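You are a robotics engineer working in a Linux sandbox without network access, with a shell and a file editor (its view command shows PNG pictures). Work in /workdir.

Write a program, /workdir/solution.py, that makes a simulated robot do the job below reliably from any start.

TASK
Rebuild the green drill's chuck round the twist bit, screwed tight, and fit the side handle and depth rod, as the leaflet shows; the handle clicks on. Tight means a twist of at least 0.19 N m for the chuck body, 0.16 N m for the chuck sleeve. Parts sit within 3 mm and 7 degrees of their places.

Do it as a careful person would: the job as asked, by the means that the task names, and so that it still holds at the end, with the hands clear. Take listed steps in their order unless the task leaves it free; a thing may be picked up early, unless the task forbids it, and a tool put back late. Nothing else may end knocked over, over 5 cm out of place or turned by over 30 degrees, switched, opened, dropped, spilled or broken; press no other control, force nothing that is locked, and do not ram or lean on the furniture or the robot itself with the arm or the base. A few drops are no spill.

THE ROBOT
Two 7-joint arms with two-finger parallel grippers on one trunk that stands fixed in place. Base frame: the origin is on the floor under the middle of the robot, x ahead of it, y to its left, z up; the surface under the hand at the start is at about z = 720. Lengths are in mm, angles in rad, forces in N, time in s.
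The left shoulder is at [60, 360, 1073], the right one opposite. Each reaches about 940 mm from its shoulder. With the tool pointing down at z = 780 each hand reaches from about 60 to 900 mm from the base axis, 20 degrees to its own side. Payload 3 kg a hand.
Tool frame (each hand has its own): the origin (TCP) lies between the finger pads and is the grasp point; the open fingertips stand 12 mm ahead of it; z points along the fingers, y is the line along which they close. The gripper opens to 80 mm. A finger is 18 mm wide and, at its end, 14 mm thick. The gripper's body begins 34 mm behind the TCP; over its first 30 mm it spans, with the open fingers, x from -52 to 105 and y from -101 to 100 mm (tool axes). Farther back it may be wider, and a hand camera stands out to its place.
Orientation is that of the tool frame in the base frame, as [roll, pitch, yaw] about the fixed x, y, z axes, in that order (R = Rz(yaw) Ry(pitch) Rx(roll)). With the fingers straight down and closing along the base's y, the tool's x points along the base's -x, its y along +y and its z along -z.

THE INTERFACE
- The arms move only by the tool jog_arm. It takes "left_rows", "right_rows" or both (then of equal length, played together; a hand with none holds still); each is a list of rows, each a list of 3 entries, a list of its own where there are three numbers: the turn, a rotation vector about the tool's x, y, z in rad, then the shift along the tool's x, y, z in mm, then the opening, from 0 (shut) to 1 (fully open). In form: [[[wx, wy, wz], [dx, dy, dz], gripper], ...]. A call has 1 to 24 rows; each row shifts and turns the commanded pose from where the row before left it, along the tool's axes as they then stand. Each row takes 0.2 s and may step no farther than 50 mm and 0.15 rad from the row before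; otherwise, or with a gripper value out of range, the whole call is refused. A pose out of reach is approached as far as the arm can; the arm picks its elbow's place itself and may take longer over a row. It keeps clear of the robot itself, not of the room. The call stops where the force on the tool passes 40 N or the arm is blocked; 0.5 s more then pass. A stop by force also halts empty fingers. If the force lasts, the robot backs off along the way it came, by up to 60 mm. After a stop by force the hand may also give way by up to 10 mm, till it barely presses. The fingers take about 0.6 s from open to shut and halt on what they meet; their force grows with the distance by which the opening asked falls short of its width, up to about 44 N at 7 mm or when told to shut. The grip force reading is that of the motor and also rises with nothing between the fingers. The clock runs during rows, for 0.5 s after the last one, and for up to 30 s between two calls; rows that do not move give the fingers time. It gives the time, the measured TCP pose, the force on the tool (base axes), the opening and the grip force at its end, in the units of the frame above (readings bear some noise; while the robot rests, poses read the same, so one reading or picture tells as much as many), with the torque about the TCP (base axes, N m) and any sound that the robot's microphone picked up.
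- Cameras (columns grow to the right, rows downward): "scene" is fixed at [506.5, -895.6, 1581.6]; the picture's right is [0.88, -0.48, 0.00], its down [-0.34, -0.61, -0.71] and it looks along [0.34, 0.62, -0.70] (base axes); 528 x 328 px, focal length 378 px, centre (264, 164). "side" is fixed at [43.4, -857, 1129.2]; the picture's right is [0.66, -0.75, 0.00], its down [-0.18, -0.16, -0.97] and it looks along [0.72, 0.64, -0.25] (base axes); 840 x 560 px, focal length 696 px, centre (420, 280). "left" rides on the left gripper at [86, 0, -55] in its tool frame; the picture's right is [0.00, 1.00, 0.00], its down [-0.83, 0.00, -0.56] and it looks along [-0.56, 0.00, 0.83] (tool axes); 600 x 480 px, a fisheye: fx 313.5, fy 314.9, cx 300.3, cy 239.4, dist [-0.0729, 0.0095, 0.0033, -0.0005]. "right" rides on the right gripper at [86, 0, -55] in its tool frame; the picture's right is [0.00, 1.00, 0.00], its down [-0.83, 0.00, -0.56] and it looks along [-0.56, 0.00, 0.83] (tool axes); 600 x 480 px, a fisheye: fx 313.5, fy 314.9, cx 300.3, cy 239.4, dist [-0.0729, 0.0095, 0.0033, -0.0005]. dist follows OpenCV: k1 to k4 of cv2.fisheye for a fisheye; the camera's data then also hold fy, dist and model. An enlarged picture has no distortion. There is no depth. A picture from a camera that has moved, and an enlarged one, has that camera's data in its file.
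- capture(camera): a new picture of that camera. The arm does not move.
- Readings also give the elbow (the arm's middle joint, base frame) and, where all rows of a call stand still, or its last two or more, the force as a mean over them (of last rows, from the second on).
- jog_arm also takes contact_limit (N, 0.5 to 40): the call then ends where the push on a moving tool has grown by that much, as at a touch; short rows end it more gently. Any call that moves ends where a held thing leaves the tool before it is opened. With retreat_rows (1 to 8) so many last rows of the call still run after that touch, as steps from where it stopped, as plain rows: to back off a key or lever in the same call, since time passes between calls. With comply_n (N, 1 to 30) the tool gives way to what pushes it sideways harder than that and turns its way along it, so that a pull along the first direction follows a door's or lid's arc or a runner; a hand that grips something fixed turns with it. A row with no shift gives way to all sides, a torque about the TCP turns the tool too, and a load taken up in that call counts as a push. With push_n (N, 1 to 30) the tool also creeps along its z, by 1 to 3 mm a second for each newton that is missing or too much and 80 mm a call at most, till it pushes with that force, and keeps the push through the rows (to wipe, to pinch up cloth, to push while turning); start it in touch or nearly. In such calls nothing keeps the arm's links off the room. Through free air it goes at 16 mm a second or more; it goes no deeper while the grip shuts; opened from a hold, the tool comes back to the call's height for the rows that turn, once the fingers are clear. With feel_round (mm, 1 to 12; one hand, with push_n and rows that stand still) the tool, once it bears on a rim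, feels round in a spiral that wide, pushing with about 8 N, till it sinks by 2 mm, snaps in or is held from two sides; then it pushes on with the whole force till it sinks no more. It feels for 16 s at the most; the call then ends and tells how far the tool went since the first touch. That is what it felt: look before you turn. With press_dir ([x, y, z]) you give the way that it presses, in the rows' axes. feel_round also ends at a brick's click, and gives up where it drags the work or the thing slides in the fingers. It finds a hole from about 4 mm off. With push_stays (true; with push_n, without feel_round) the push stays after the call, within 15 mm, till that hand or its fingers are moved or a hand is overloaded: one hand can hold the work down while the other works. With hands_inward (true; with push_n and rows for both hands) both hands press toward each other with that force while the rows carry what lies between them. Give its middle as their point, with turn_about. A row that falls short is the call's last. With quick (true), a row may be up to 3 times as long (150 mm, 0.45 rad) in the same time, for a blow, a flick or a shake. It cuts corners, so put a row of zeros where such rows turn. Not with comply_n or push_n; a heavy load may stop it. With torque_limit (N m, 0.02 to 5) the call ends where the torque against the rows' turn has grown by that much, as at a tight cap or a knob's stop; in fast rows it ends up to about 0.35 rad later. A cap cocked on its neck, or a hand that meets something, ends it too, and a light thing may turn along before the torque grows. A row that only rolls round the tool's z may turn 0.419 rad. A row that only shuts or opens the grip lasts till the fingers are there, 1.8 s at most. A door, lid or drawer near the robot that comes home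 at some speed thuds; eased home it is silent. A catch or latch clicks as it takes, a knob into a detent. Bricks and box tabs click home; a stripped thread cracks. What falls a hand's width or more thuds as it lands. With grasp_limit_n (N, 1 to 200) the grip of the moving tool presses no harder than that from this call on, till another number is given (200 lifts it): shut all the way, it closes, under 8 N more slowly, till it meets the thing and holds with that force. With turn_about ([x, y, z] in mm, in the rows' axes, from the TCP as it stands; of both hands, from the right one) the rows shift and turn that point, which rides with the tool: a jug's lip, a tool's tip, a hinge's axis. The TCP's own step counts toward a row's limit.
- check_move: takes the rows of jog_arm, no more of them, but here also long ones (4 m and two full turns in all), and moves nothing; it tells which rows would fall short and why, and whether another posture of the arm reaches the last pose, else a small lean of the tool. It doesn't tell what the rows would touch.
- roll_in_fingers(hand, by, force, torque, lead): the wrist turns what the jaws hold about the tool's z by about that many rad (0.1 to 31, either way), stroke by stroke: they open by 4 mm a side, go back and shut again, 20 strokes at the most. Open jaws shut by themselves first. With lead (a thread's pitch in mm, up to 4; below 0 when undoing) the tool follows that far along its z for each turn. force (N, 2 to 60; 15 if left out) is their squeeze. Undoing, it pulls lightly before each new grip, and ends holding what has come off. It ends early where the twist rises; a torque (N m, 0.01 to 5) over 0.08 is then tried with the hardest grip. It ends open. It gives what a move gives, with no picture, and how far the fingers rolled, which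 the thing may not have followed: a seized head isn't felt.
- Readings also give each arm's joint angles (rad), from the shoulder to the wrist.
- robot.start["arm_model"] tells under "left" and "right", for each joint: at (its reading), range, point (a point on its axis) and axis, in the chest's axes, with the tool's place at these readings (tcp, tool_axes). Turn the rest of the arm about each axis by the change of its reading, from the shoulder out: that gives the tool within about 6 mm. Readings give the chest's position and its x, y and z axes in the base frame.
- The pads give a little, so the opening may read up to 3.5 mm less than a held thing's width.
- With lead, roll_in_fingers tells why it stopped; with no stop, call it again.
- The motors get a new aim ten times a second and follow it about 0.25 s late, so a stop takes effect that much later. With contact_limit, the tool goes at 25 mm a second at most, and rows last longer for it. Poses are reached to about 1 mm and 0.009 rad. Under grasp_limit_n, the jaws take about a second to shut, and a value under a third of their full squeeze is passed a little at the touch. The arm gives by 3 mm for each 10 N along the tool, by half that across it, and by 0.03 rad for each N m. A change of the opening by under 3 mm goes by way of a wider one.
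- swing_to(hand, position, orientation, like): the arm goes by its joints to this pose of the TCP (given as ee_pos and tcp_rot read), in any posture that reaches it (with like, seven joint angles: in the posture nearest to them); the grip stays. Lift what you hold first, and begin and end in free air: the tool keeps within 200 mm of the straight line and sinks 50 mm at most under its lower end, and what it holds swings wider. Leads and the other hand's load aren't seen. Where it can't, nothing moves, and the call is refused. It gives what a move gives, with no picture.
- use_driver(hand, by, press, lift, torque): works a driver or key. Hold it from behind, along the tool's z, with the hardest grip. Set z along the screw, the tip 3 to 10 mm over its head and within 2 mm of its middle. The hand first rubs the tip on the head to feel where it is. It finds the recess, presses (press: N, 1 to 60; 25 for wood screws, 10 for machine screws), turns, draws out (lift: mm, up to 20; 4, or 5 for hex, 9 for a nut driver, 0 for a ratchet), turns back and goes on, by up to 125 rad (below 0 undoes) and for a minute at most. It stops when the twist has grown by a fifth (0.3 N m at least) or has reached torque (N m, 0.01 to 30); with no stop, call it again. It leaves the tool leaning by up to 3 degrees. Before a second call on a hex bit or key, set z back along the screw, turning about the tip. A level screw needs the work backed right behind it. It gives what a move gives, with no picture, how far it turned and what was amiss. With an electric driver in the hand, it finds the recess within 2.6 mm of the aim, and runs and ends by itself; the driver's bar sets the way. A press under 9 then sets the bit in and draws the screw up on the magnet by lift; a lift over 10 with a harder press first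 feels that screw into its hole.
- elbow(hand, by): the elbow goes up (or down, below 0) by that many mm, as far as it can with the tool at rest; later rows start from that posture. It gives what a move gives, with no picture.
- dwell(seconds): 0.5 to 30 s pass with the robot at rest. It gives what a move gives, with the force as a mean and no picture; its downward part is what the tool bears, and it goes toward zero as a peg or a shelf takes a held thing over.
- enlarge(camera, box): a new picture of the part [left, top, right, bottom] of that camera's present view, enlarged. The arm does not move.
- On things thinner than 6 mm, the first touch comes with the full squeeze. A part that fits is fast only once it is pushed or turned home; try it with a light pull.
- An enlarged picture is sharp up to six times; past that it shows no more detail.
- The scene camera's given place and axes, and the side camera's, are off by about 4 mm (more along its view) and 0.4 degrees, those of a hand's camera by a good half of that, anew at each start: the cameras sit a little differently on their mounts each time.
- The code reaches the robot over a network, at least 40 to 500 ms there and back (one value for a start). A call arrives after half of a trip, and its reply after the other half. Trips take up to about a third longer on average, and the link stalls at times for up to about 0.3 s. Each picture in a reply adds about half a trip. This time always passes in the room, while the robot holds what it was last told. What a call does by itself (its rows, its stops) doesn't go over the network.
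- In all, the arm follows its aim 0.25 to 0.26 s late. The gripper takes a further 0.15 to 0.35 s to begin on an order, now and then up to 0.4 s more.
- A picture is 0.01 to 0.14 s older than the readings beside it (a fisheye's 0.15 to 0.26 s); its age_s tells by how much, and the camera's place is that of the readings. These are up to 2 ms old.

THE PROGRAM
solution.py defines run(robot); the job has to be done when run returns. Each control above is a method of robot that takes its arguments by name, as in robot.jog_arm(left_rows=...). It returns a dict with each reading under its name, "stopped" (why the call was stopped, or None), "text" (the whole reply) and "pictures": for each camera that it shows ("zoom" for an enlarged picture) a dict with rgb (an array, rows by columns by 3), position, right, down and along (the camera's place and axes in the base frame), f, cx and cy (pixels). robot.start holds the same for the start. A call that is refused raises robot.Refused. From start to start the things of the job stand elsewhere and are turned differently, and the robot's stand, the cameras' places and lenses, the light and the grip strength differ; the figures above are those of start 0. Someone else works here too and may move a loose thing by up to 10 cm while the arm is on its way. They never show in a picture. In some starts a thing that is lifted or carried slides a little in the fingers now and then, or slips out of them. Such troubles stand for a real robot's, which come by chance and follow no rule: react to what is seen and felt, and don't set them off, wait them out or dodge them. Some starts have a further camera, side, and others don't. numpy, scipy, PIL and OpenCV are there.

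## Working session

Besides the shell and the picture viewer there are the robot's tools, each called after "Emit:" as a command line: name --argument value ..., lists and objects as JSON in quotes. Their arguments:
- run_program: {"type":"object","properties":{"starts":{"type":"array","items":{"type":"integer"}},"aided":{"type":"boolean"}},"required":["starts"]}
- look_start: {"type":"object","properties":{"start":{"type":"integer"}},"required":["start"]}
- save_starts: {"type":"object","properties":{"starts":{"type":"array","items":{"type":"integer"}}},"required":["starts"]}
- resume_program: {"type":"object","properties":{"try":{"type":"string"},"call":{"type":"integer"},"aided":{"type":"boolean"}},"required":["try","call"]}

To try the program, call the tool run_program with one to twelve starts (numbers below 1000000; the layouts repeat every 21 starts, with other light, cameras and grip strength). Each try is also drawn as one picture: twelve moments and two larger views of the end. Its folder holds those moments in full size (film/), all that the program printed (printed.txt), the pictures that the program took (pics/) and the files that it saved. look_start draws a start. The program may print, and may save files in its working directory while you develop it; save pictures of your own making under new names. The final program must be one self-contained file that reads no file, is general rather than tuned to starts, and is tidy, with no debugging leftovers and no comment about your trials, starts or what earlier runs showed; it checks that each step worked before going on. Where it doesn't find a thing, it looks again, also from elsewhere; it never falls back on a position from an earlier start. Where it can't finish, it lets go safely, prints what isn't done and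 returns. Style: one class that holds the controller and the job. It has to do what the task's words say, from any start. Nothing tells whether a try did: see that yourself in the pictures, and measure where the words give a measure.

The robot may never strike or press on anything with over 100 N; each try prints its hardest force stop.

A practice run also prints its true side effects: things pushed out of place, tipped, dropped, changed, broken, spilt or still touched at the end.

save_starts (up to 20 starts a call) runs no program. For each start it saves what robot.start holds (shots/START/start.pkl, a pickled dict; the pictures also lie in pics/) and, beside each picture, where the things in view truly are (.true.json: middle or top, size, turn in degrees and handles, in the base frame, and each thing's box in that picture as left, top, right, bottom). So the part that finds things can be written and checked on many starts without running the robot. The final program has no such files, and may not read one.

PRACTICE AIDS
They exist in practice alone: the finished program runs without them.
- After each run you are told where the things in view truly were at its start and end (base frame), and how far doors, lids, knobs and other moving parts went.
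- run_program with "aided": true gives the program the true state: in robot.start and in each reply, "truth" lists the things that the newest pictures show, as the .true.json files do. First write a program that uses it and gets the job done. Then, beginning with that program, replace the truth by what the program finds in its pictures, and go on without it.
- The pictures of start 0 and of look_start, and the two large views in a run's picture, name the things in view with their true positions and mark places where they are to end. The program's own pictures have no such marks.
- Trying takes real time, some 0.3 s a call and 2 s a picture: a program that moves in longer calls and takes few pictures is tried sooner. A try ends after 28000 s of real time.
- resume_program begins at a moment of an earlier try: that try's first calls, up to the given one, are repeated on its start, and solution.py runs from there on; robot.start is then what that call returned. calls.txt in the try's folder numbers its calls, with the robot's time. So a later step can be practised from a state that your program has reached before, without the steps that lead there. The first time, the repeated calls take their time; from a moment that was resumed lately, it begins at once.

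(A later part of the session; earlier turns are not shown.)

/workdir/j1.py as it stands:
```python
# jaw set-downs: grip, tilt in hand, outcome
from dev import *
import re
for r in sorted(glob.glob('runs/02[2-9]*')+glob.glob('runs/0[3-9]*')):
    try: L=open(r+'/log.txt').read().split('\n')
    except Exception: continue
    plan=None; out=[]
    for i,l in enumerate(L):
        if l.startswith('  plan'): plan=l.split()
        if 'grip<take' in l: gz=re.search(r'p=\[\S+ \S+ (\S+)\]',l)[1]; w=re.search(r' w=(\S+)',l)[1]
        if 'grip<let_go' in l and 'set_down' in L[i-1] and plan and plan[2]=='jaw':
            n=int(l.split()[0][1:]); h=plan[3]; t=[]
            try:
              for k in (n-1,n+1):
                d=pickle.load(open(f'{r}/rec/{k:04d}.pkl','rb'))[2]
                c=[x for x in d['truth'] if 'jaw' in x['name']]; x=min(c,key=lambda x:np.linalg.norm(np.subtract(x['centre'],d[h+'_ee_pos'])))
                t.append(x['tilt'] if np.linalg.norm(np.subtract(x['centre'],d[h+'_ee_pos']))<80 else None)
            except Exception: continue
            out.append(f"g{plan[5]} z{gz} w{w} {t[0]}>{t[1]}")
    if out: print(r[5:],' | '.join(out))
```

```bash
cd /workdir; tail -c +26001 b.py
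```

```text
         if free >= LEAST_ROOM and slack > 0.02:
                        cost = 3 / free + 0.05 / slack + 0.05 * abs(wrist_yaw(hand, T)) + T[2, 2] + 1
                        cost += grip.cost + 0.3 * self.whim()
                        found.append(Record(hand=hand, grip=grip, key=(hand, id(grip)), index=i, place=P, cost=cost))
        return found

    def best_end(self, part, way, places, margin, rises):
        """The best of the places to which the hand and the grip of a way can bring a part, or None."""
        ends = [end for end in self.ways(part, places, margin, rises, [way.grip]) if end.hand == way.hand]
        return min(ends, key=lambda end: end.cost, default=None)

    def free_places(self, part, rests):
        """Poses in which a part can be set down in front of the drill, where both hands reach it."""
        tree = cKDTree(self.obstacles(part)[:, :2])
        spots = apply(self.drill, list(product(range(-300, 150, 25), (-130, -155, -180), [0]))) * (1, 1, 0)
        merit = np.minimum(tree.query(spots[:, :2])[0], 0.5 * part.form.size + 90) + [10 * self.whim() for _ in spots]
        spot = spots[np.argmax(merit - 0.2 * abs(spots[:, 1]) - 0.3 * abs(apply(inv(self.drill), spots)[:, 1] - LANE))]
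        places = [shifted(P, spot) for rest in rests for P in yawed(part.form, rest, headings(part, rest, 30 / part.notch))]
        return [P for P in places if tree.query(apply(P, part.skin)[:, :2])[0].min() > 12
                and apply(inv(self.drill) @ P, part.skin)[:, 1].min() > TABLE_EDGE + 15]

    def plan(self, part, goal):
        """The next grip on a part, if there is one, and where it leads: to the goal, or to the table on the way there."""
        rises = (0, *self.rises(part))
        picks = self.ways(part, [part.pose], 22, rises, part.grips)
        ends = self.ways(part, [goal], 10, (6, 18), [grip for grip in part.grips if grip.final])
        as_it_lies = resting(part.form, part.pose[2, :3])
        rests = [rest for rest in part.stands if rest[2, 2] > min(0.9, part.pose[2, 2] + 0.5)]
        rests += [as_it_lies] * int(part.pose[2, 2] < 0.9)
        stops = None
        for leg in range(4 if picks else 0):
            best = {way.key: way for way in sorted(ends, key=lambda way: -way.cost)}
            pairs = [(pick, best[pick.key]) for pick in picks if pick.key in best]
            if pairs:
                return *min(pairs, key=lambda pair: pair[0].cost + pair[1].cost), leg == 0
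            stops = stops or self.ways(part, self.free_places(part, rests), 22, (0, 45), part.grips)
            onward = {}
            for way in stops:
                if way.key in best:
                    onward[way.index] = min(onward.get(way.index, np.inf), way.cost + best[way.key].cost)
            ends = [Record(**{**vars(way), 'cost': way.cost + onward[way.index]}) for way in stops if way.index in onward]
        places = self.free_places(part, [as_it_lies])
        for pick in sorted(self.ways(part, [part.pose], 14, rises, rough_grips(part)), key=lambda way: way.cost):
            end = self.best_end(part, pick, places, 14, (2, 45))
            if end:
                return pick, end, False
        return None

    def way_out(self, part):
        """The level shift that brings a part, without meeting anything, to a more open place within easier reach."""
        points, X = self.obstacles(part), apply(part.pose, part.skin)[::3, :2]
        tree, least, found = cKDTree(points[:, :2]), min(2, distance(part.pose, part.boxes, points)) - 1.5, {}
        for yaw in np.arange(0, 360, 10) * DEG:
            for length in range(0, 201, 10):
                shift = length * upright(yaw=yaw)[:3, 0]
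                P = shifted(part.pose, shift)
                if distance(P, part.boxes, points) < least:
                    break
                free = min(tree.query(X + shift[:2])[0].min(), 70)
                far = min(np.linalg.norm(X.mean(0) + (shift - self.shoulder(hand))[:2]) for hand in SIDE)
                found[free - max(far, 760) - 0.3 * np.linalg.norm(self.off_lane(P, part)) - 0.05 * length] = shift
        return found[max(found)]

    def fingertip_on(self, part, shift):
        """The hand and the tool's pose with which one fingertip has most room to draw a part by the shift, or None."""
        X, points, found = apply(part.pose, part.skin), self.obstacles(part), {}
        top = X[X[:, 2] > X[:, 2].max() - 1].mean(0)
        touches = [(-45, 0), (-22, 0), (22, 0), (0, 0), (0, -7), (0, 7), (-8, -15), (8, 15)]
        poses = [tips_at(top, yaw, lean) @ pose((along, side, 0))
                 for yaw, (lean, along), side in product(range(0, 360, 15), touches, (-47, 47))]
        for hand in SIDE:
            path = [shifted(T, share * shift) for T in poses for share in (0, 0.25, 0.5, 1)]
            rooms, spare = np.reshape(self.clearance(hand, path, 80, points), (2, len(poses), -1)).min(2)
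            found.update({3 / free + 0.05 / slack + T[2, 2]: (hand, T)
                          for T, free, slack in zip(poses, rooms, spare) if free > 1.2 and slack > 0.02})
        return found[min(found)] if found and shift.any() and not part.depth else None

    def drag(self, part):
        """Draws a part that cannot be gripped into the open, with one fingertip pressed on its top."""
        shift = self.way_out(part)
        hand, T = self.fingertip_on(part, shift) or self.lose(part, part.pose, 'cannot be reached where it lies')
        self.opening[hand] = 80.0
        self.travel(hand, raised(T, 20))
        self.go(hand, raised(T, -7), 1.5, contact_limit=2)
        touched = abs(self.tool(hand) - T)[2, 3] < 4
        if touched:
            self.go(hand, shifted(self.tool(hand), shift), 2, push_n=4, press_dir=(-T[2, :3]).tolist())
        self.lift(hand, 25)
        self.lose(part, shifted(part.pose, shift * touched), 'had to be drawn into the open')

    @staticmethod
    def rises(part):
        """How far over its grip a hand halts before it takes a part, and how far it then lifts the part."""
        return (14, part.depth + 14) if part.depth else (32, 45)

    def take(self, part, way, end, last_leg):
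        """Grips a part; a loose one is measured once more first."""
        hand, grip, rise = way.hand, way.grip, self.rises(part)[0]
        self.opening[hand] = min(grip.width + (14 if grip.rough else 22), 80.0)
        self.travel(hand, raised(way.place @ grip.pose, rise))
        part.pose = way.place
        if not part.depth:
            yaws = (0, -3, 3, -6, 6)[:len(headings(part, part.pose))]
            part.pose, share = self.measure(hand, part.form, way.place, 7, yaws)
            if share < (0.25 if self.troubles else 0.45):
                self.lose(part, way.place, 'is not where it was')
        T = part.pose @ grip.pose
        self.settle(hand, raised(T, rise))
        if lowest(T, hand_boxes(grip.width)[:2]) < TABLE + self.ground(apply(T, (0, 0, 12))) + 1:
            self.go(hand, raised(T, 4), 5, contact_limit=5)
            self.go(hand, raised(T, -2), 0.8, contact_limit=2)
        else:
            self.go(hand, T, 5, contact_limit=5)
        least = 3 if grip.rough else max(3, grip.width - 4.5)
        if gap(self.tool(hand), T)[0] > 3 or not least < self.grip(hand, 0) < grip.width + 2:
            self.lose(part, part.pose, 'does not come between the fingers')
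        hold = pose((inv(self.tool(hand)) @ T)[:3, 3] * (1, 0, 1)) @ inv(grip.pose)
        self.held = Record(hand=hand, part=part, grip=grip, hold=hold, place=end.place, last_leg=last_leg, tries=0)
        self.heard, part.pose, part.depth = '', None, 0

    def open_stops(self, T, rises):
        """Tool poses like T that have room, with the held part over the open table and so much higher."""
        held = self.held
        aside = self.off_lane(T @ held.hold, held.part)
        poses = [shifted(T, aside * (np.linalg.norm(aside) > 55) + by * UP) for by in rises]
        rooms = self.clearance(held.hand, poses, held.grip.width, self.obstacles())[0]
        return [T for T, free in zip(poses, rooms) if free > 6]

    def carry(self, T):
        if max(gap(T, self.tool(self.held.hand)) / np.array([1, 2 * DEG])) > 1:
            self.travel(self.held.hand, self.within_reach(self.held.hand, T))

    def hover(self, rise, *landmark):
        """Carries the held part to that height over its place; checks over the open table how it sits in the fingers.

        A part that was picked up lying is turned upright close to the table."""
        held = self.held
        P = raised(held.place, rise)
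        stop = P @ inv(held.hold)
        if held.last_leg:
            if (self.tool(held.hand) @ held.hold)[2, 2] < 0.9:
                for low in self.open_stops(stop, TABLE - P[2, 3] + np.array([25, 60, 100, 150]))[:1]:
                    self.carry(low)
            stop = [*self.open_stops(stop if landmark else self.tool(held.hand), (0, 45, 130)), stop][0]
        self.carry(stop)
        if held.last_leg or held.part.long and not held.grip.rough:
            self.check_hold(*landmark)
        T = held.place @ inv(held.hold)
        if held.last_leg and self.postures(held.hand, [raised(T, 6), raised(T, 18)])[0].min() < 0:
            held.last_leg = False
            raise RuntimeError(f'the {held.part.name} has turned too far in the fingers')
        if held.last_leg:
            self.carry(raised(T, rise))
        return held.hand, T

    def let_go(self, margin, rise):
        """Opens the fingers and takes the hand up; the part stays at its place."""
        held, self.held = self.held, None
        held.part.pose = held.place
        self.grip(held.hand, held.grip.width + margin)
        self.lift(held.hand, rise)

    def set_down(self):
        """Stands the held part on the table, by touch: it may have slid in the fingers."""
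        held = self.held
        hand, T = self.hover(45)
        if not self.go(hand, raised(T, 6), 5, contact_limit=4):
            self.go(hand, raised(T, -6), 0.8, contact_limit=2)
        off = (self.tool(hand) - T)[:3, 3]
        if off[2] > 20:
            raise RuntimeError(f'something lies where the {held.part.name} was to stand')
        held.place = shifted(held.place, off * (1, 1, 0))
        self.let_go(14 if held.grip.rough else 22, 32)
        if held.grip.rough:
            self.lose(held.part, held.place, 'had to be moved into the open')

    def put_aside(self):
        """Sets the held part down at a fresh place."""
        held, part = self.held, self.held.part
        as_held = resting(part.form, (self.tool(held.hand) @ held.hold)[2, :3])
        for rests in (*[[rest] for rest in part.rests], [as_held]):
            end = self.best_end(part, held, self.free_places(part, rests), 14, (2, 45))
            if end:
                held.place, held.last_leg = end.place, False
                return self.set_down()
        raise RuntimeError(f'there is no place to set the {part.name} down')

    def fetch(self, part, seat, hidden, rise, *landmark):
        """Brings a part to rise over its seat, in which that much of it will be hidden.

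        Returns the hand and the tool's pose at the seat."""
        part.seat, held = Record(pose=seat, hidden=hidden, depth=rise - 14), self.held
        if held and held.last_leg and held.tries < 2:
            held.place, held.tries = (self.best_end(part, held, [seat], 10, (6, 18)) or held).place, held.tries + 1
        elif held:
            self.put_aside()
        for _ in range(6):
            if not self.held:
                step, lift, plan = 4 if part.depth else 10, self.rises(part)[1], self.plan(part, seat)
                if plan is None:
                    self.drag(part)
                self.take(part, *plan)
                self.go(self.held.hand, raised(self.tool(self.held.hand), lift), step)
            if self.held.last_leg:
                return self.hover(rise, *landmark)
            self.set_down()
        raise RuntimeError(f'the {part.name} does not come into the right grip')

    # ------------------------------------------------------------ joining

    def height(self):
        """How far the held part is over its place."""
        held = self.held
        return (self.tool(held.hand) @ held.hold - held.place)[2, 3]

    def confirm(self, enough, trouble):
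        """Makes sure that the held part has come down over its place to the height enough; it may have slid."""
        held = self.held
        if self.height() > enough and not held.part.thin:
            self.check_hold()
        if self.height() > enough or np.linalg.norm((self.tool(held.hand) @ held.hold - held.place)[:2, 3]) > 6:
            raise RuntimeError(f'the {held.part.name} {trouble}')

    def insert(self, top, enough, foot=-3, wide=3, force=8):
        """Lowers the held part from the height top over its seat toward foot, feeling round where it meets a rim."""
        hand, T = self.held.hand, self.held.place @ inv(self.held.hold)
        self.settle(hand, raised(T, top), 0.4)
        self.go(hand, raised(T, foot), 2, contact_limit=3)
        if self.height() > enough:
            self.press(hand, force)
        for _ in range(3):
            before = self.height()
            if before > enough:
                self.press(hand, force, feel_round=wide)
            if self.height() > before - 3.5:
                break
        self.confirm(enough, 'does not go in')

    def stick_in(self, top):
        """Lowers the held rod into its hole. Rubbing on the rim would swing it, so there it is lifted and tried beside."""
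        hand, T = self.held.hand, self.held.place @ inv(self.held.hold)
        for along, across in ((0, 0), (2, 0), (-2, 0), (0, 1.7), (0, -1.7), (4, 0), (-4, 0)):
            aim = shifted(T, along * np.cross(T[:3, 1], UP) + across * T[:3, 1])
            self.settle(hand, raised(aim, top), 0.4)
            self.go(hand, raised(aim, -3), 2, contact_limit=3)
            if self.height() < top - 12:
                self.press(hand, 10)
                break
            self.go(hand, raised(self.tool(hand), 6))
            top = self.height()
        if abs(self.height()) > 10:
            raise RuntimeError('the depth rod does not go in')

    def stroke(self, first, last):
        """The right wrist's yaws at the ends of a stroke, given in degrees from the line from shoulder to chuck."""
        out = self.drill[:2, 3] - self.shoulder('right')[:2]
        return np.arctan2(out[1], out[0]) + first * DEG, np.arctan2(out[1], out[0]) + last * DEG

    def turn(self, hand, grip, by, step, pitch=0.0, **options):
        """Turns the hand round the axis of the part that it would hold with that grip, following a thread."""
        rows = int(abs(by) / step) + 1
        onward = upright(pitch * by / rows / 2 / np.pi * UP, by / rows)
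        return self.jog(hand, [inv(grip.pose) @ onward @ grip.pose] * rows, **options)

    def tighten(self, hand, grip, axis, last, torque):
        """Turns on in ever smaller steps. Tells whether the twist has come up to torque."""
        self.grip(hand, 0)
        twists = [0.0]
        while len(twists) < 30 and wrist_yaw(hand, self.tool(hand)) > last:
            turn = np.clip((torque - twists[-1]) / 2.5, 0.015, 0.06)
            self.jog(hand, [inv(grip.pose) @ upright(yaw=-turn) @ grip.pose, pose(), pose()])
            lever = (self.tool(hand)[:3, 3] - axis) / 1000
            twists.append(abs(self.state[hand + '_moment'][2] + np.cross(lever, self.state[hand + '_ft_force'])[2]))
            if min(twists[-2:]) > torque or min(twists[-8:]) > 0.8 * torque:
                return True
            if len(twists) > 6 and max(twists[-3:]) < 0.25 * torque:
                break
        return False

    def screw(self, part, seat, pitch, stroke, step, torque):
        """Screws a part that stands on its thread down to the height seat, stroke by stroke, and tightens it."""
        hand, grip, axis = 'right', part.grips[0], part.pose[:3, 3].copy()
        first, last = stroke
        self.opening[hand] = grip.width + 18
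        self.travel(hand, self.within_reach(hand, upright(axis + 30 * UP, first) @ grip.pose))
        self.go(hand, upright(axis, first) @ grip.pose, 5, contact_limit=5)
        for _ in range(int(1.6 * (axis[2] - seat) / pitch * 2 * np.pi / (first - last)) + 4):
            self.settle(hand, upright(axis, first) @ grip.pose, 0.8)
            self.grip(hand, 0, 26)
            stopped = self.turn(hand, grip, last - first, step, pitch, torque_limit=0.5 * torque)
            axis[2] = max(seat, axis[2] - (first - wrist_yaw(hand, self.tool(hand))) * pitch / 2 / np.pi)
            part.pose = upright(axis)
            if stopped and self.tighten(hand, grip, axis, last - 5 * DEG, torque):
                self.grip(hand, grip.width + 18)
                self.lift(hand, 35)
                part.pose = upright((*axis[:2], seat))
                return
            self.grip(hand, grip.width + 12)
            self.turn(hand, grip, first - wrist_yaw(hand, self.tool(hand)), step)
        raise RuntimeError(f'the {part.name} does not come tight')

    def sits(self, hand, part):
        """Tells whether pictures show a part in its seat, neither higher nor lower, and notes how it is turned."""
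        P, form = part.pose, sunk(part.form, part.seat.hidden)
        X = apply(P, part.skin[part.skin[:, 2] > form.floor])
        starts = [P @ upright(2.5 * UP, a * DEG) for a in ([0] if part.round else range(-3, 4))]
        for _ in range(3):
            views = self.zoom(hand, X, 8)
            seen = search(views, form, starts, 0.5, 1.5 * views[0].camera[:3, 0], 4.5 * UP)
            about = upright(P[:3, 3], yaw_of(views[0].camera))
            seen, share = fit(views, form, seen, (1, 0.03, 3, 0.005, 0.005, 0.02), about)
            if share > 0.45 and abs(seen[2, 3] - P[2, 3]) < 2.5:
                part.pose = upright(P[:3, 3], yaw_of(seen))
                return True
            self.lift(hand, 15)
        return False

    def leave(self, margin, rise):
        """Lets go of the held part and checks that it stays in its seat."""
        hand, part, self.heard = self.held.hand, self.held.part, ''
        self.let_go(margin, rise)
        if not self.sits(hand, part) or 'thud' in self.heard:
            self.lose(part, part.pose, 'does not stay in its place')

    # ------------------------------------------------------------ the steps

    def rake_sleeve(self, sleeve, rod):
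        """If no finger can get at the sleeve, draws it out with the rod set into its hole, and puts the rod back."""
        if not self.ways(sleeve, [sleeve.pose], 22, (0, 45), sleeve.grips):
            shift = self.way_out(sleeve)
            onward = shift / max(1, np.linalg.norm(shift))
            hook = pose(raised(sleeve.pose, 29)[:3, 3], 13 * DEG * np.cross(UP, onward)) @ pose((0, 0, -7))
            if not self.fingertip_on(sleeve, shift) and (self.held or self.plan(rod, hook)):
                hand, T = self.fetch(rod, hook, 0, 45)
                self.settle(hand, raised(T, 22), 1)
                if self.go(hand, T, 3, contact_limit=4) and gap(self.tool(hand), T)[0] > 7:
                    raise RuntimeError('the depth rod does not go into the chuck sleeve')
                self.go(hand, shifted(T, shift), 6)
                sleeve.pose = shifted(sleeve.pose, shift - 6 * onward)
                self.lift(hand, 30)
        if self.held:
            self.fetch(rod, rod.hole.pose, rod.hole.hidden, 45, RACK, self.rack)
            self.insert(34, 5, force=3)
            self.leave(16, 20)
            rod.depth = rod.hole.depth
            self.lose(sleeve, sleeve.pose, 'had to be raked into the open')
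        rod.seat = None

    def square(self, hand, seat):
        """Turns the held handle, whose ring is on the collar, to the heading of its seat."""
        P = self.tool(hand) @ self.held.hold
        views = self.zoom(hand, apply(P, self.handle.skin), 9)
        P = search(views, HANDLE, [P @ upright(yaw=a * DEG) for a in range(-7, 8)], 0.7, 2 * UP)
        P, share = fit(views, HANDLE, P, (0.5, 0.5, 2, 0.03, 0.03, 0.03), P)
        off = wrap(yaw_of(seat) - yaw_of(P))
        if share > 0.6 and abs(off) > DEG:
            self.go(hand, turned(self.tool(hand), seat[:3, 3], off * UP), contact_limit=10)

    def fit_handle(self, handle):
        seat = self.drill @ pose((0, 0, -21.6))
        hand, _ = self.fetch(handle, seat, 0, 52)
        self.heard = ''
        self.insert(26, 12, foot=6, force=5)
        if 'snap' not in self.heard:
            self.square(hand, seat)
        for force in (10, 15, 30):
            if 'snap' not in self.heard:
                self.press(hand, force)
        self.confirm(2.5, 'does not click on')
        self.leave(20, 45)

    def set_body(self, body):
        self.fetch(body, upright(self.drill[:3, 3] + 9.3 * UP), 0, 23)
        self.insert(12, 4.4)
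        self.leave(18, 30)

    def screw_body(self, body):
        self.screw(body, self.drill[2, 3] + 4.2, 1.27, self.stroke(185, -88), 0.3, 0.3)
        seen, share = self.measure('right', FACE, body.pose, 1.5, range(0, 120, 4), height=0.7)
        if share < 0.6:
            raise RuntimeError('the chuck body does not sit in its place')
        body.pose = seen

    def fit_jaw(self, jaw):
        number = [other is jaw for other in self.jaws].index(True)
        slot = self.body.pose @ upright(yaw=number * 120 * DEG) @ pose((SLOT, 0, BODY_TOP - SLOT_DEPTH))
        self.fetch(jaw, slot, SLOT_DEPTH, 42)
        self.insert(19, 8, foot=0, wide=2)
        self.leave(9, 25)

    def fit_bit(self, bit):
        hand, _ = self.fetch(bit, raised(self.body.pose, BODY_TOP - SLOT_DEPTH), 33, 46, BODY, self.body.pose)
        self.insert(36, 5)
        self.press(hand, 10)
        self.leave(16, 20)

    def set_sleeve(self, sleeve):
        hand, T = self.fetch(sleeve, raised(self.body.pose, 16), 0, 104)
        self.settle(hand, raised(T, 100), 1)
        self.go(hand, raised(T, 40), 5, contact_limit=5)
        self.insert(38, 4)
        self.leave(18, 30)

    def screw_sleeve(self, sleeve):
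        self.screw(sleeve, self.body.pose[2, 3] + 11.5, 1.5, self.stroke(192, 117), 0.14, 0.26)
        if not self.sits('right', sleeve):
            raise RuntimeError('the chuck sleeve does not sit in its place')

    def fit_rod(self, rod):
        self.fetch(rod, self.handle.pose @ pose((LUG, 0, RING_TOP - 30)), 29, 45, SLEEVE, self.sleeve.pose)
        self.stick_in(34)
        self.leave(16, 20)

    def back_off(self):
        """Takes the hands up until they are clear; an empty one opens first. A stretched or wound-up arm swings home."""
        for hand in SIDE:
            if not self.held and gap(self.tool(hand), HOME[hand])[0] > 15:
                self.grip(hand, self.width(hand) + 10)
            for _ in range(8):
                if self.clearance(hand, [self.tool(hand)], self.width(hand), self.obstacles())[0][0] > LEAST_ROOM + 2:
                    break
                self.go(hand, raised(self.tool(hand), 15), 5, contact_limit=15)
            elbow, wrist = self.state[hand + '_joint angles'][3:5]
            if elbow < 0.5 or abs(wrist) > 2.3:
                self.go(hand, shifted(self.tool(hand), (-80, 0, 80)), contact_limit=15)
                self.unwind(hand)

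    def recover(self, part):
        """Finds a lost part. Tells whether it has dropped into its seat and needs no push."""
        self.locate(part)
        far = gap(part.pose, part.seat.pose)[0] if part.seat else np.inf
        if far > 2.5 or part.pose[2, 2] < np.cos(4 * DEG) or part is self.handle:
            return False
        part.pose, part.depth = part.seat.pose, 0
        return True

    def attempt(self, step, *parts):
        """Does a step, with fresh tries after a trouble. Returns what went wrong last, if it stays undone."""
        self.troubles = []
        for _ in range(16):
            try:
                if self.troubles:
                    self.back_off()
                if not any(part.pose is None and not self.held and self.recover(part) for part in parts):
                    step(*parts)
                return None
            except (RuntimeError, ValueError, self.robot.Refused) as error:
                trouble = str(error)
                print(f'Trouble: {trouble}.')
                self.troubles.append(trouble)
                if 'slipped' not in trouble and self.troubles.count(trouble) == 5:
                    break
        return trouble

    def finish(self):
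        """Sets down what is still held, and takes both hands home."""
        if self.held:
            self.put_aside()
        for hand in SIDE:
            self.park(hand)

    def run(self):
        rake = (self.rake_sleeve, self.sleeve, self.rod)
        left = [rake, (self.fit_handle, self.handle), (self.set_body, self.body), (self.screw_body, self.body),
                *[(self.fit_jaw, jaw) for jaw in self.jaws], (self.fit_bit, self.bit), rake,
                (self.set_sleeve, self.sleeve), (self.screw_sleeve, self.sleeve), (self.fit_rod, self.rod)]
        trouble = self.attempt(self.survey)
        while left and not trouble:
            trouble = self.attempt(*left[0])
            left = left if trouble else left[1:]
        self.attempt(self.finish)
        if trouble:
            print(f"Not fitted: {', '.join(dict.fromkeys(part.name for _, part, *_ in left))}; {trouble}.")
        else:
            print('The chuck is rebuilt and tight; the side handle and the depth rod are on.')


def run(robot):
    Job(robot).run()
```

```bash
cd /workdir; cat dev.py; cat p8.py; cat lg.sh; cat ed.py; python j1.py 2>&1 | tail -8
```

```text
"""dev harness: records replies, logs to log.txt, draws overlays"""
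import pickle, os, time, sys, glob, traceback, shutil, builtins, numpy as np, cv2
import main
from main import *
np.set_printoptions(precision=2, suppress=True, linewidth=220)
LOG=None
def log(*a):
    if LOG: LOG.write(' '.join(str(x) for x in a)+'\n'); LOG.flush()
    else: builtins.print(*a)
def dec(r):
    for p in r.get('pictures',{}).values(): p['rgb']=cv2.imdecode(p['rgb'],1)
    return r
def load(run,n): return dec(pickle.load(open(f'/workdir/runs/{run}/rec/{n:04d}.pkl','rb'))[2])
def views(run): return pickle.load(open(f'/workdir/runs/{run}/views.pkl','rb'))
def view(run,n,V=None):
    d=(V or views(run))[n]; p=list(load(run,n)['pictures'].values())[0]
    return view_of(p,d['camera'],d['hiders']),d
def fmt(T): return f"{T[:3,3]} yaw{np.degrees(yaw_of(T)):.1f} tilt{np.degrees(np.arccos(np.clip(T[2,2],-1,1))):.1f}"
class Rec:
    """records replies; replays the first `upto` calls of run `src` before going live"""
    def __init__(s, robot, src=None, upto=0, save=True):
        s._r=robot; s.n=0; s.src=src and f'/workdir/runs/{src}'; s.upto=upto; s.save=save; s.truth={}; s.cpu=time.process_time()
        s.Refused=robot.Refused if robot is not None else type('Refused',(Exception,),{})
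        s.start=pickle.load(open(f'{s.src}/rec/start.pkl','rb')) if src else robot.start
        if save: os.makedirs('rec',exist_ok=True); pickle.dump(s.start,open('rec/start.pkl','wb'))
    def __getattr__(s,name):
        def f(**kw):
            s.n+=1; cpu=time.process_time()-s.cpu
            if s.n<=s.upto:
                fn=f'{s.src}/rec/{s.n:04d}.pkl'
                if not os.path.exists(fn): raise SystemExit('end of record')
                n0,k0,r=pickle.load(open(fn,'rb'))
                if n0!=name: raise SystemExit(f'replay differs at {s.n}: {n0} vs {name}')
                if s.save: os.link(fn,f'rec/{s.n:04d}.pkl')
                dec(r)
            else:
                try: r=getattr(s._r,name)(**kw)
                except s.Refused as e: log('REFUSED',name,e); s.n-=1; raise
                if s.save:
                    c=dict(r); c['pictures']={k:{**p,'rgb':cv2.imencode('.png',p['rgb'])[1]} for k,p in r.get('pictures',{}).items()}
                    pickle.dump((name,kw,c),open(f'rec/{s.n:04d}.pkl','wb'))
            s.t=r.get('time',0)
            if name not in('enlarge','capture') and not (name=='dwell' and kw['seconds']<=.5):
                h=kw.get('hand') or ('left' if 'left_rows' in kw else 'right')
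                o=' '.join(f"{k.replace('_rows','').replace('contact_limit','cl')}={len(v) if 'rows' in k else v}" for k,v in kw.items() if k not in('press_dir','like','orientation','position'))
                ex=[l for l in r['text'].split('\n') if not l.startswith(('time','left','right','chest','stops so far'))]
                ex=' | '.join(ex); ex=ex.replace(' (left hand)','').replace(' (right hand)','')
                if 'changed by as much' in ex: ex=ex[:ex.index('the force on the tool changed')]+'CONTACT'+(ex[ex.index('heard'):] if 'heard' in ex else '')
                fr=sys._getframe(1); st=[]
                while fr:
                    if fr.f_code.co_filename.endswith('main.py') and fr.f_code.co_name not in('call','jog','play','go','run','attempt'): st.append(fr.f_code.co_name)
                    fr=fr.f_back
                log(f"#{s.n} t={r.get('time')} {'<'.join(st[:2])} {'' if name=='jog_arm' else name} {o} p={r.get(h+'_ee_pos')} F={r.get(h+'_ft_force')} Mz={r.get(h+'_moment')[2]} w={r.get(h+'_width')} {'cpu%.1f'%cpu if cpu>1.5 else ''} {ex[:330]}".replace(', ',' '))
            if r.get('truth'): s.last_truth=r['truth']
            s.cpu=time.process_time()
            return r
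        return f
def overlay(view,form,T,text=''):
    im=(255*(np.clip(np.exp(view.log)-12,0,255)[:,:,::-1]/255.)**.7).astype(np.uint8).copy()
    for u,v in project(view,apply(T,seen_edges(view,form,T)[:,:3]))-.5:
        if abs(u)<3000 and abs(v)<3000: cv2.circle(im,(int(u*16),int(v*16)),20,(0,255,0),-1,cv2.LINE_AA,4)
    cv2.putText(im,text,(4,im.shape[0]-10),0,.7,(0,255,255),2)
    return im
NAMES={'HANDLE':'handle','BODY':'body','FACE':'body','SLEEVE':'sleeve','JAW':'jaw','BIT':'bit','ROD':'rod'}
def form_name(form):
    for k,v in vars(main).items():
        if v is form: return k
    for k in NAMES:
        v=getattr(main,k)
        if form.solids and v.solids and form.solids[0] is v.solids[0]: return k
    return 'X'
def true_of(rec,name,near):
    c=[t for t in getattr(rec,'last_truth',[]) if name in t['name']]
    return min(c,key=lambda t:np.linalg.norm(near-t['centre'])) if c else None
def rig(rec,pics=True):
    fit0=main.fit
    def fit1(views,form,T,*a,**k):
        P,share=fit0(views,form,T,*a,**k); nm=form_name(form); who=sys._getframe(1).f_code.co_name
        if who=='measure': who=sys._getframe(2).f_code.co_name
        txt=''
        if nm in NAMES:
            full=getattr(main,'BODY' if nm=='FACE' else nm).points; c=apply(P,(full.min(0)+full.max(0))/2); t=true_of(rec,NAMES[nm],c)
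            if t: txt=f"err{np.round(c-t['centre'],1)} true yaw{t['yaw']} tilt{t['tilt']} z{t['foot_top_z']}"
        log('  fit',rec.n,who,nm,fmt(P),f'share={share:.2f}',txt)
        if pics:
            os.makedirs('ov',exist_ok=True)
            for i,v in enumerate(views): cv2.imwrite(f'ov/{rec.n:04d}_{who}_{nm}{i}.jpg',overlay(v,form,P,f'{share:.2f}'))
        return P,share
    main.fit=fit1
    def say(*a): log('>>>',rec.n,*a); builtins.print(f'#{rec.n} t={rec.t}',*a)
    main.print=say
    pic0=Job.picture; rec.views={}
    def pic1(self,hand,*a,**k):
        v=pic0(self,hand,*a,**k); fr=sys._getframe(1); st=[]
        while fr: st.append(fr.f_code.co_name); fr=fr.f_back
        rec.views[rec.n]=dict(hand=hand,camera=v.camera,hiders=v.hiders,T=self.tool(hand),hold=self.held and self.held.hold,part=self.held and self.held.part.name,stack=st,truth=getattr(rec,'last_truth',None),width=self.width(hand))
        if pics: pickle.dump(rec.views,open('views.pkl','wb'))
        return v
    Job.picture=pic1
    plan0=Job.plan
    def plan1(self,part,*a,**k):
        t0=time.process_time(); r=plan0(self,part,*a,**k)
        if r is None: log('  plan none',part.name); return r
        w,e=r[:2]
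        log('  plan',part.name,w.hand,'grip',([g is w.grip for g in part.grips]+[True]).index(True),'at',np.round(split(w.hand,w.place@w.grip.pose)/([1]*3+[DEG]*4)),'to',np.round(split(w.hand,e.place@w.grip.pose)/([1]*3+[DEG]*4)),r[2],f'{w.cost:.2f} {e.cost:.2f} cpu{time.process_time()-t0:.1f}')
        return r
    Job.plan=plan1
def go(robot,src=None,upto=0,job=None):
    global LOG
    LOG=open('log.txt','w'); shutil.copy('/workdir/main.py','main_used.py')
    rec=Rec(robot,src,upto); rig(rec)
    try: (job or Job)(rec).run()
    except Exception: log(traceback.format_exc()); builtins.print(traceback.format_exc()[-500:])
    log('END t',rec.t,'cpu',time.process_time())
if __name__=='__main__':
    rec=Rec(None,sys.argv[1],10**6,save=False); os.chdir('/workdir/tmp'); rig(rec); Job(rec).run()
# coverage: dropped parts near the fixtures.  p8.py seed n kinds [x0 x1]
from p1 import *
def stage(n,kind):
    j=setup(n); D=j.drill; B=upright(D[:3,3]+3.85*UP,n*17*DEG)
    goals=[D@pose((0,0,-22)),raised(B,6),*[B@upright(yaw=k*120*DEG)@pose((SLOT,0,18)) for k in range(3)],raised(B,18),raised(B,16),D@pose((LUG,0,-22+RING_TOP-30))]
    k={'handle':0,'body':1,'jaw':3,'bit':5,'sleeve':6,'rod':7}[kind]
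    for part,g in zip(j.parts[:k],goals): part.pose=B if part is j.body else g; part.depth=0
    return j,j.parts[k],goals[k]
def trial(j,part,g):
    txt=''
    for _ in range(4):
        r=j.plan(part,g)
        if r is None:
            sh=j.way_out(part); h,T=j.fingertip_on(part,sh); txt+=f' DRAG{h[0]}{sh[:2].round()}'; part.pose=shifted(part.pose,sh); continue
        w,e,last=r; txt+=f" {w.hand[0]}{([g is w.grip for g in part.grips]+[True]).index(True) if not w.grip.rough else 'ROUGH'}"
        return txt
    raise RuntimeError(txt+' endless')
if __name__=='__main__':
  rng=np.random.default_rng(int(sys.argv[1])); x0,x1=map(float,sys.argv[4:6])
  for it in range(int(sys.argv[2])):
    kind=rng.choice(sys.argv[3].split(',')); n=int(rng.integers(21)); j,part,g=stage(n,kind); off=j.drill[1,3]+130
    for _ in range(500):
        k=rng.integers(len(part.rests)); yaw=rng.uniform(-180,180); at=np.r_[rng.uniform(x0,x1),off+rng.uniform(-260,230),0]
        P=shifted(yawed(part.form,part.rests[k],[yaw])[0],at); G=j.ground(apply(P,part.skin)); 
        if np.ptp(G)>0: continue
        P=raised(P,G[0]); part.pose=P; part.depth=0
        if cKDTree(j.obstacles(part)).query(apply(P,part.skin))[0].min()>3 and cKDTree(np.vstack([skin(j.bulk[:-1],6)])[:,:2]).query(apply(P,part.skin)[:,:2])[0].min()>1: break
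    t0=time.time()
    try: txt=trial(j,part,g)
    except RuntimeError as e: txt='FAIL '+str(e)[-40:]
    print(n,kind,'rest',k,'at',(at[:2]-(0,off)).round(),'z%.0f'%G[0],'yaw%.0f'%yaw,f'{time.time()-t0:.0f}s',txt,flush=True)
#!/bin/bash
# lg.sh RUN from to [width]: log between two call numbers
awk -v a=$2 -v b=$3 '/^#/{n=substr($1,2)+0} /^  fit/{n=$2} n>=a && n<=b' runs/$1/log.txt | sed 's/grasp_limit_n=200//; s/ Mz=[^ ]*//' | cut -c1-${4:-190}
def sub(s,old,new):
    assert s.count(old)==1,(s.count(old),old)
    return s.replace(old,new)
def between(s,start,end,new):
    i=s.index(start); j=s.index(end,i); return s[:i]+new+s[j:]
a=open('/workdir/a.py').read(); b=open('/workdir/b.py').read()
def save(a,b):
    open('/workdir/a.py','w').write(a); open('/workdir/b.py','w').write(b)
037_start104 g0 z769.3 w5.5 0>0 | g12 z770.7 w8.8 3>0 | g12 z770.5 w8.7 2>0
037_start109 g3 z770.8 w5.6 0>0 | g12 z769.9 w9.2 2>0 | g12 z771.2 w9.2 3>0
037_start130 g3 z771.6 w5.5 0>0 | g12 z769.9 w8.8 2>0 | g12 z770.6 w8.7 3>0
037_start95 g0 z769.8 w5.5 0>0 | g12 z771.8 w8.8 2>0 | g12 z769.8 w8.8 2>0
037_start96 g11 z770.0 w9.1 2>0 | g12 z769.6 w9.0 2>0 | g12 z769.7 w9.0 2>0
037_start97 g11 z771.0 w8.8 2>0 | g12 z769.0 w8.7 2>0 | g12 z770.3 w8.6 3>0
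037_start98 g11 z769.5 w8.6 3>0 | g12 z769.4 w8.9 3>0 | g12 z770.0 w8.6 3>0
037_start99 g0 z769.8 w5.7 0>0 | g12 z770.9 w8.9 4>83 | g42 z732.3 w5.3 84>83 | g40 z734.8 w5.4 0>0 | g16 z734.8 w8.7 1>0
```

```bash
cd /workdir; ./lg.sh 037_start95 395 425 200; grep -h "Trouble" runs/037_*/log.txt runs/037_*/printed.txt 2>/dev/null | sort | uniq -c
```

```text
#395 t=781.2 lift<screw  right=5 p=[775.8 -129.6 1008.1] F=[0.1 0.3 0.2] w=60.1  
  fit 397 sits SLEEVE [ 780.17 -129.84  955.7 ] yaw0.2 tilt0.5 share=0.86 err[0.3 0.2 0.7] true yaw140.0 tilt0 z[955.0, 991.0]
  plan depth rod left grip 2 at [825.  73. 841. -45. -26.   0. -60.] to [ 778. -170. 1023.   10.  -51.    0.   11.] True 0.62 0.93 cpu2.2
#398 t=790.7 travel<park  right=24 p=[618.1 -243.8 1038.3] F=[0.5 -0.4 -0.5] w=60.1 cpu2.5 
#399 t=796.1 travel<park  right=23 p=[480.6 -379.8 1035.6] F=[0.1 -0.5 -0.7] w=60.1  
#400 t=800.8 unwind<park swing_to hand=right p=[480.0 -380.1 1033.4] F=[0.7 -0.1 0.1] w=60.1  
#401 t=806.4 travel<take  left=24 p=[819.7 80.7 861.3] F=[-0.3 0.2 0.3] w=28.2  
#402 t=807.3 travel<take  left=1 p=[825.2 71.7 853.0] F=[0.1 0.2 -1.0] w=28.2  
#403 t=808.2 settle<take  left=1 cl=8 p=[823.6 72.5 855.2] F=[0.4 0.5 -0.3] w=28.2  
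#404 t=809.1 settle<take  left=1 cl=8 p=[824.3 73.7 855.5] F=[0.1 -0.3 0.1] w=28.2  
#405 t=810.0 settle<take  left=1 cl=8 p=[824.7 74.5 853.8] F=[0.3 0.8 0.4] w=28.2  
#406 t=810.9 settle<take  left=1 cl=8 p=[824.5 72.5 854.8] F=[0.5 1.1 0.2] w=28.2  
#407 t=812.1 take<fetch  left=3 cl=5 p=[824.1 73.4 840.8] F=[0.2 0.1 0.8] w=28.2  
#408 t=813.4 grip<take  left=1  p=[823.4 72.3 840.8] F=[-0.1 0.2 -0.3] w=5.2  
#409 t=816.3 fetch<fit_rod  left=11 p=[824.9 72.8 883.6] F=[0.0 -0.3 -0.1] w=5.2  
>>> 409 Trouble: the left hand has no free way.
>>> 409 Trouble: the left hand has no free way.
#410 t=824.4 travel<carry  left=24 p=[652.9 -131.0 1045.0] F=[0.7 0.0 -0.7] w=5.2 cpu2.6 
#411 t=826.3 travel<carry  left=6 p=[653.2 -172.7 1067.5] F=[-0.5 -0.8 -0.4] w=5.2  
#412 t=832.3 travel<side_views  right=24 p=[616.1 -329.3 1090.8] F=[0.4 0.1 1.3] w=79.7  
#413 t=834.0 travel<side_views  right=5 p=[656.4 -323.6 1098.4] F=[0.5 0.9 -0.5] w=79.7  
  fit 415 side_views SLEEVE [ 779.37 -129.68  955.58] yaw0.2 tilt0.0 share=0.88 err[-0.6  0.3  0.6] true yaw140.0 tilt0 z[955.0, 991.0]
  fit 418 refit_hold ROD [ 656.18 -173.13  958.93] yaw0.6 tilt0.4 share=0.67 err[ 0.6 -0.3  7.4] true yaw-29.0 tilt0 z[952.0, 1077.0]
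  fit 418 refit_hold ROD [ 656.15 -172.74  952.04] yaw0.4 tilt0.5 share=0.90 err[ 0.5 -0.1  0.5] true yaw-29.0 tilt0 z[952.0, 1077.0]
  fit 418 refit_hold ROD [ 656.15 -172.8   951.86] yaw0.4 tilt0.5 share=0.89 err[ 0.5 -0.2  0.4] true yaw-29.0 tilt0 z[952.0, 1077.0]
  fit 418 refit_hold ROD [ 656.14 -172.87  949.14] yaw0.4 tilt0.4 share=0.81 err[ 0.5 -0.2 -2.4] true yaw-29.0 tilt0 z[952.0, 1077.0]
  fit 418 refit_hold ROD [ 656.13 -172.84  946.51] yaw0.4 tilt0.4 share=0.78 err[ 0.5 -0.2 -5. ] true yaw-29.0 tilt0 z[952.0, 1077.0]
  fit 418 refit_hold ROD [ 656.1  -172.77  941.52] yaw0.5 tilt0.5 share=0.67 err[  0.5  -0.1 -10. ] true yaw-29.0 tilt0 z[952.0, 1077.0]
  fit 418 refit_hold ROD [ 656.04 -172.8   937.13] yaw0.5 tilt0.4 share=0.62 err[  0.4  -0.1 -14.4] true yaw-29.0 tilt0 z[952.0, 1077.0]
  fit 418 refit_hold ROD [ 655.97 -172.59  932.21] yaw0.5 tilt0.5 share=0.59 err[  0.4  -0.  -19.3] true yaw-29.0 tilt0 z[952.0, 1077.0]
#419 t=843.6 travel<park  right=24 p=[341.4 -378.4 1032.7] F=[-0.1 -0.2 0.7] w=79.7 cpu1.6 
#420 t=845.2 travel<park  right=5 p=[478.0 -378.4 1031.9] F=[-0.1 0.0 0.2] w=79.7  
#421 t=847.1 travel<carry  left=5 p=[775.1 -167.6 1066.7] F=[0.2 -0.9 -0.6] w=5.2  
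#422 t=848.4 settle<stick_in  left=3 cl=8 p=[777.7 -168.3 1055.4] F=[0.2 -0.2 -0.6] w=5.2  
#423 t=849.2 settle<stick_in  left=1 cl=8 p=[778.0 -169.1 1055.5] F=[-0.4 -0.2 0.2] w=5.2  
#424 t=850.1 settle<stick_in  left=1 cl=8 p=[776.8 -168.9 1056.8] F=[-0.1 0.3 0.4] w=5.2  
#425 t=854.7 stick_in<fit_rod  left=19 cl=3 p=[776.8 -170.4 1021.7] F=[1.0 0.6 0.5] w=5.2  stopped in row 19: CONTACT
      1 #123 t=246.0 Trouble: the chuck jaw slipped out of the fingers.
      1 #154 t=299.8 Trouble: the chuck jaw slipped out of the fingers.
      1 #203 t=0 Trouble: the chuck jaw is not where it was.
      1 #211 t=411.9 Trouble: the chuck jaw slipped out of the fingers.
      1 #263 t=515.9 Trouble: the chuck jaw slipped out of the fingers.
      1 #272 t=521.9 Trouble: the twist bit slipped out of the fingers.
      1 #275 t=492.9 Trouble: the chuck jaw slipped out of the fingers.
      1 #307 t=639.3 Trouble: the chuck sleeve slipped out of the fingers.
      1 #334 t=674.5 Trouble: the chuck sleeve slipped out of the fingers.
      3 #371 t=827.8 Trouble: the left hand has no free way.
      1 #386 t=0 Trouble: the depth rod is not where it was.
      1 #391 t=869.0 Trouble: the depth rod slipped out of the fingers.
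      1 #393 t=730.3 Trouble: the depth rod slipped out of the fingers.
      2 #409 t=816.3 Trouble: the left hand has no free way.
      1 #41 t=76.7 Trouble: the side handle had to be drawn into the open.
      1 #418 t=929.9 Trouble: the depth rod had to be moved into the open.
      1 #419 t=779.6 Trouble: the depth rod slipped out of the fingers.
      1 #433 t=968.6 Trouble: the depth rod slipped out of the fingers.
      1 #445 t=822.3 Trouble: the depth rod slipped out of the fingers.
      1 #446 t=898.9 Trouble: the left hand has no free way.
      1 #459 t=1021.7 Trouble: the depth rod slipped out of the fingers.
      1 #463 t=988.9 Trouble: the left hand has no free way.
      1 #502 t=1110.1 Trouble: the depth rod slipped out of the fingers.
      1 #531 t=1171.1 Trouble: the depth rod had to be moved into the open.
      1 #55 t=0 Trouble: the side handle is not where it was.
      1 #63 t=0 Trouble: the chuck sleeve had to be raked into the open.
      1 #67 t=0 Trouble: the chuck sleeve had to be raked into the open.
      1 #80 t=0 Trouble: the chuck body is not where it was.
      1 #93 t=144.9 Trouble: the chuck body slipped out of the fingers.
      1 >>> 123 Trouble: the chuck jaw slipped out of the fingers.
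      1 >>> 154 Trouble: the chuck jaw slipped out of the fingers.
      1 >>> 203 Trouble: the chuck jaw is not where it was.
      1 >>> 211 Trouble: the chuck jaw slipped out of the fingers.
      1 >>> 263 Trouble: the chuck jaw slipped out of the fingers.
      1 >>> 272 Trouble: the twist bit slipped out of the fingers.
      1 >>> 275 Trouble: the chuck jaw slipped out of the fingers.
      1 >>> 307 Trouble: the chuck sleeve slipped out of the fingers.
      1 >>> 334 Trouble: the chuck sleeve slipped out of the fingers.
      3 >>> 371 Trouble: the left hand has no free way.
      1 >>> 386 Trouble: the depth rod is not where it was.
      1 >>> 391 Trouble: the depth rod slipped out of the fingers.
      1 >>> 393 Trouble: the depth rod slipped out of the fingers.
      2 >>> 409 Trouble: the left hand has no free way.
      1 >>> 41 Trouble: the side handle had to be drawn into the open.
      1 >>> 418 Trouble: the depth rod had to be moved into the open.
      1 >>> 419 Trouble: the depth rod slipped out of the fingers.
      1 >>> 433 Trouble: the depth rod slipped out of the fingers.
      1 >>> 445 Trouble: the depth rod slipped out of the fingers.
      1 >>> 446 Trouble: the left hand has no free way.
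      1 >>> 459 Trouble: the depth rod slipped out of the fingers.
      1 >>> 463 Trouble: the left hand has no free way.
      1 >>> 502 Trouble: the depth rod slipped out of the fingers.
      1 >>> 531 Trouble: the depth rod had to be moved into the open.
      1 >>> 55 Trouble: the side handle is not where it was.
      1 >>> 63 Trouble: the chuck sleeve had to be raked into the open.
      1 >>> 67 Trouble: the chuck sleeve had to be raked into the open.
      1 >>> 80 Trouble: the chuck body is not where it was.
      1 >>> 93 Trouble: the chuck body slipped out of the fingers.
```

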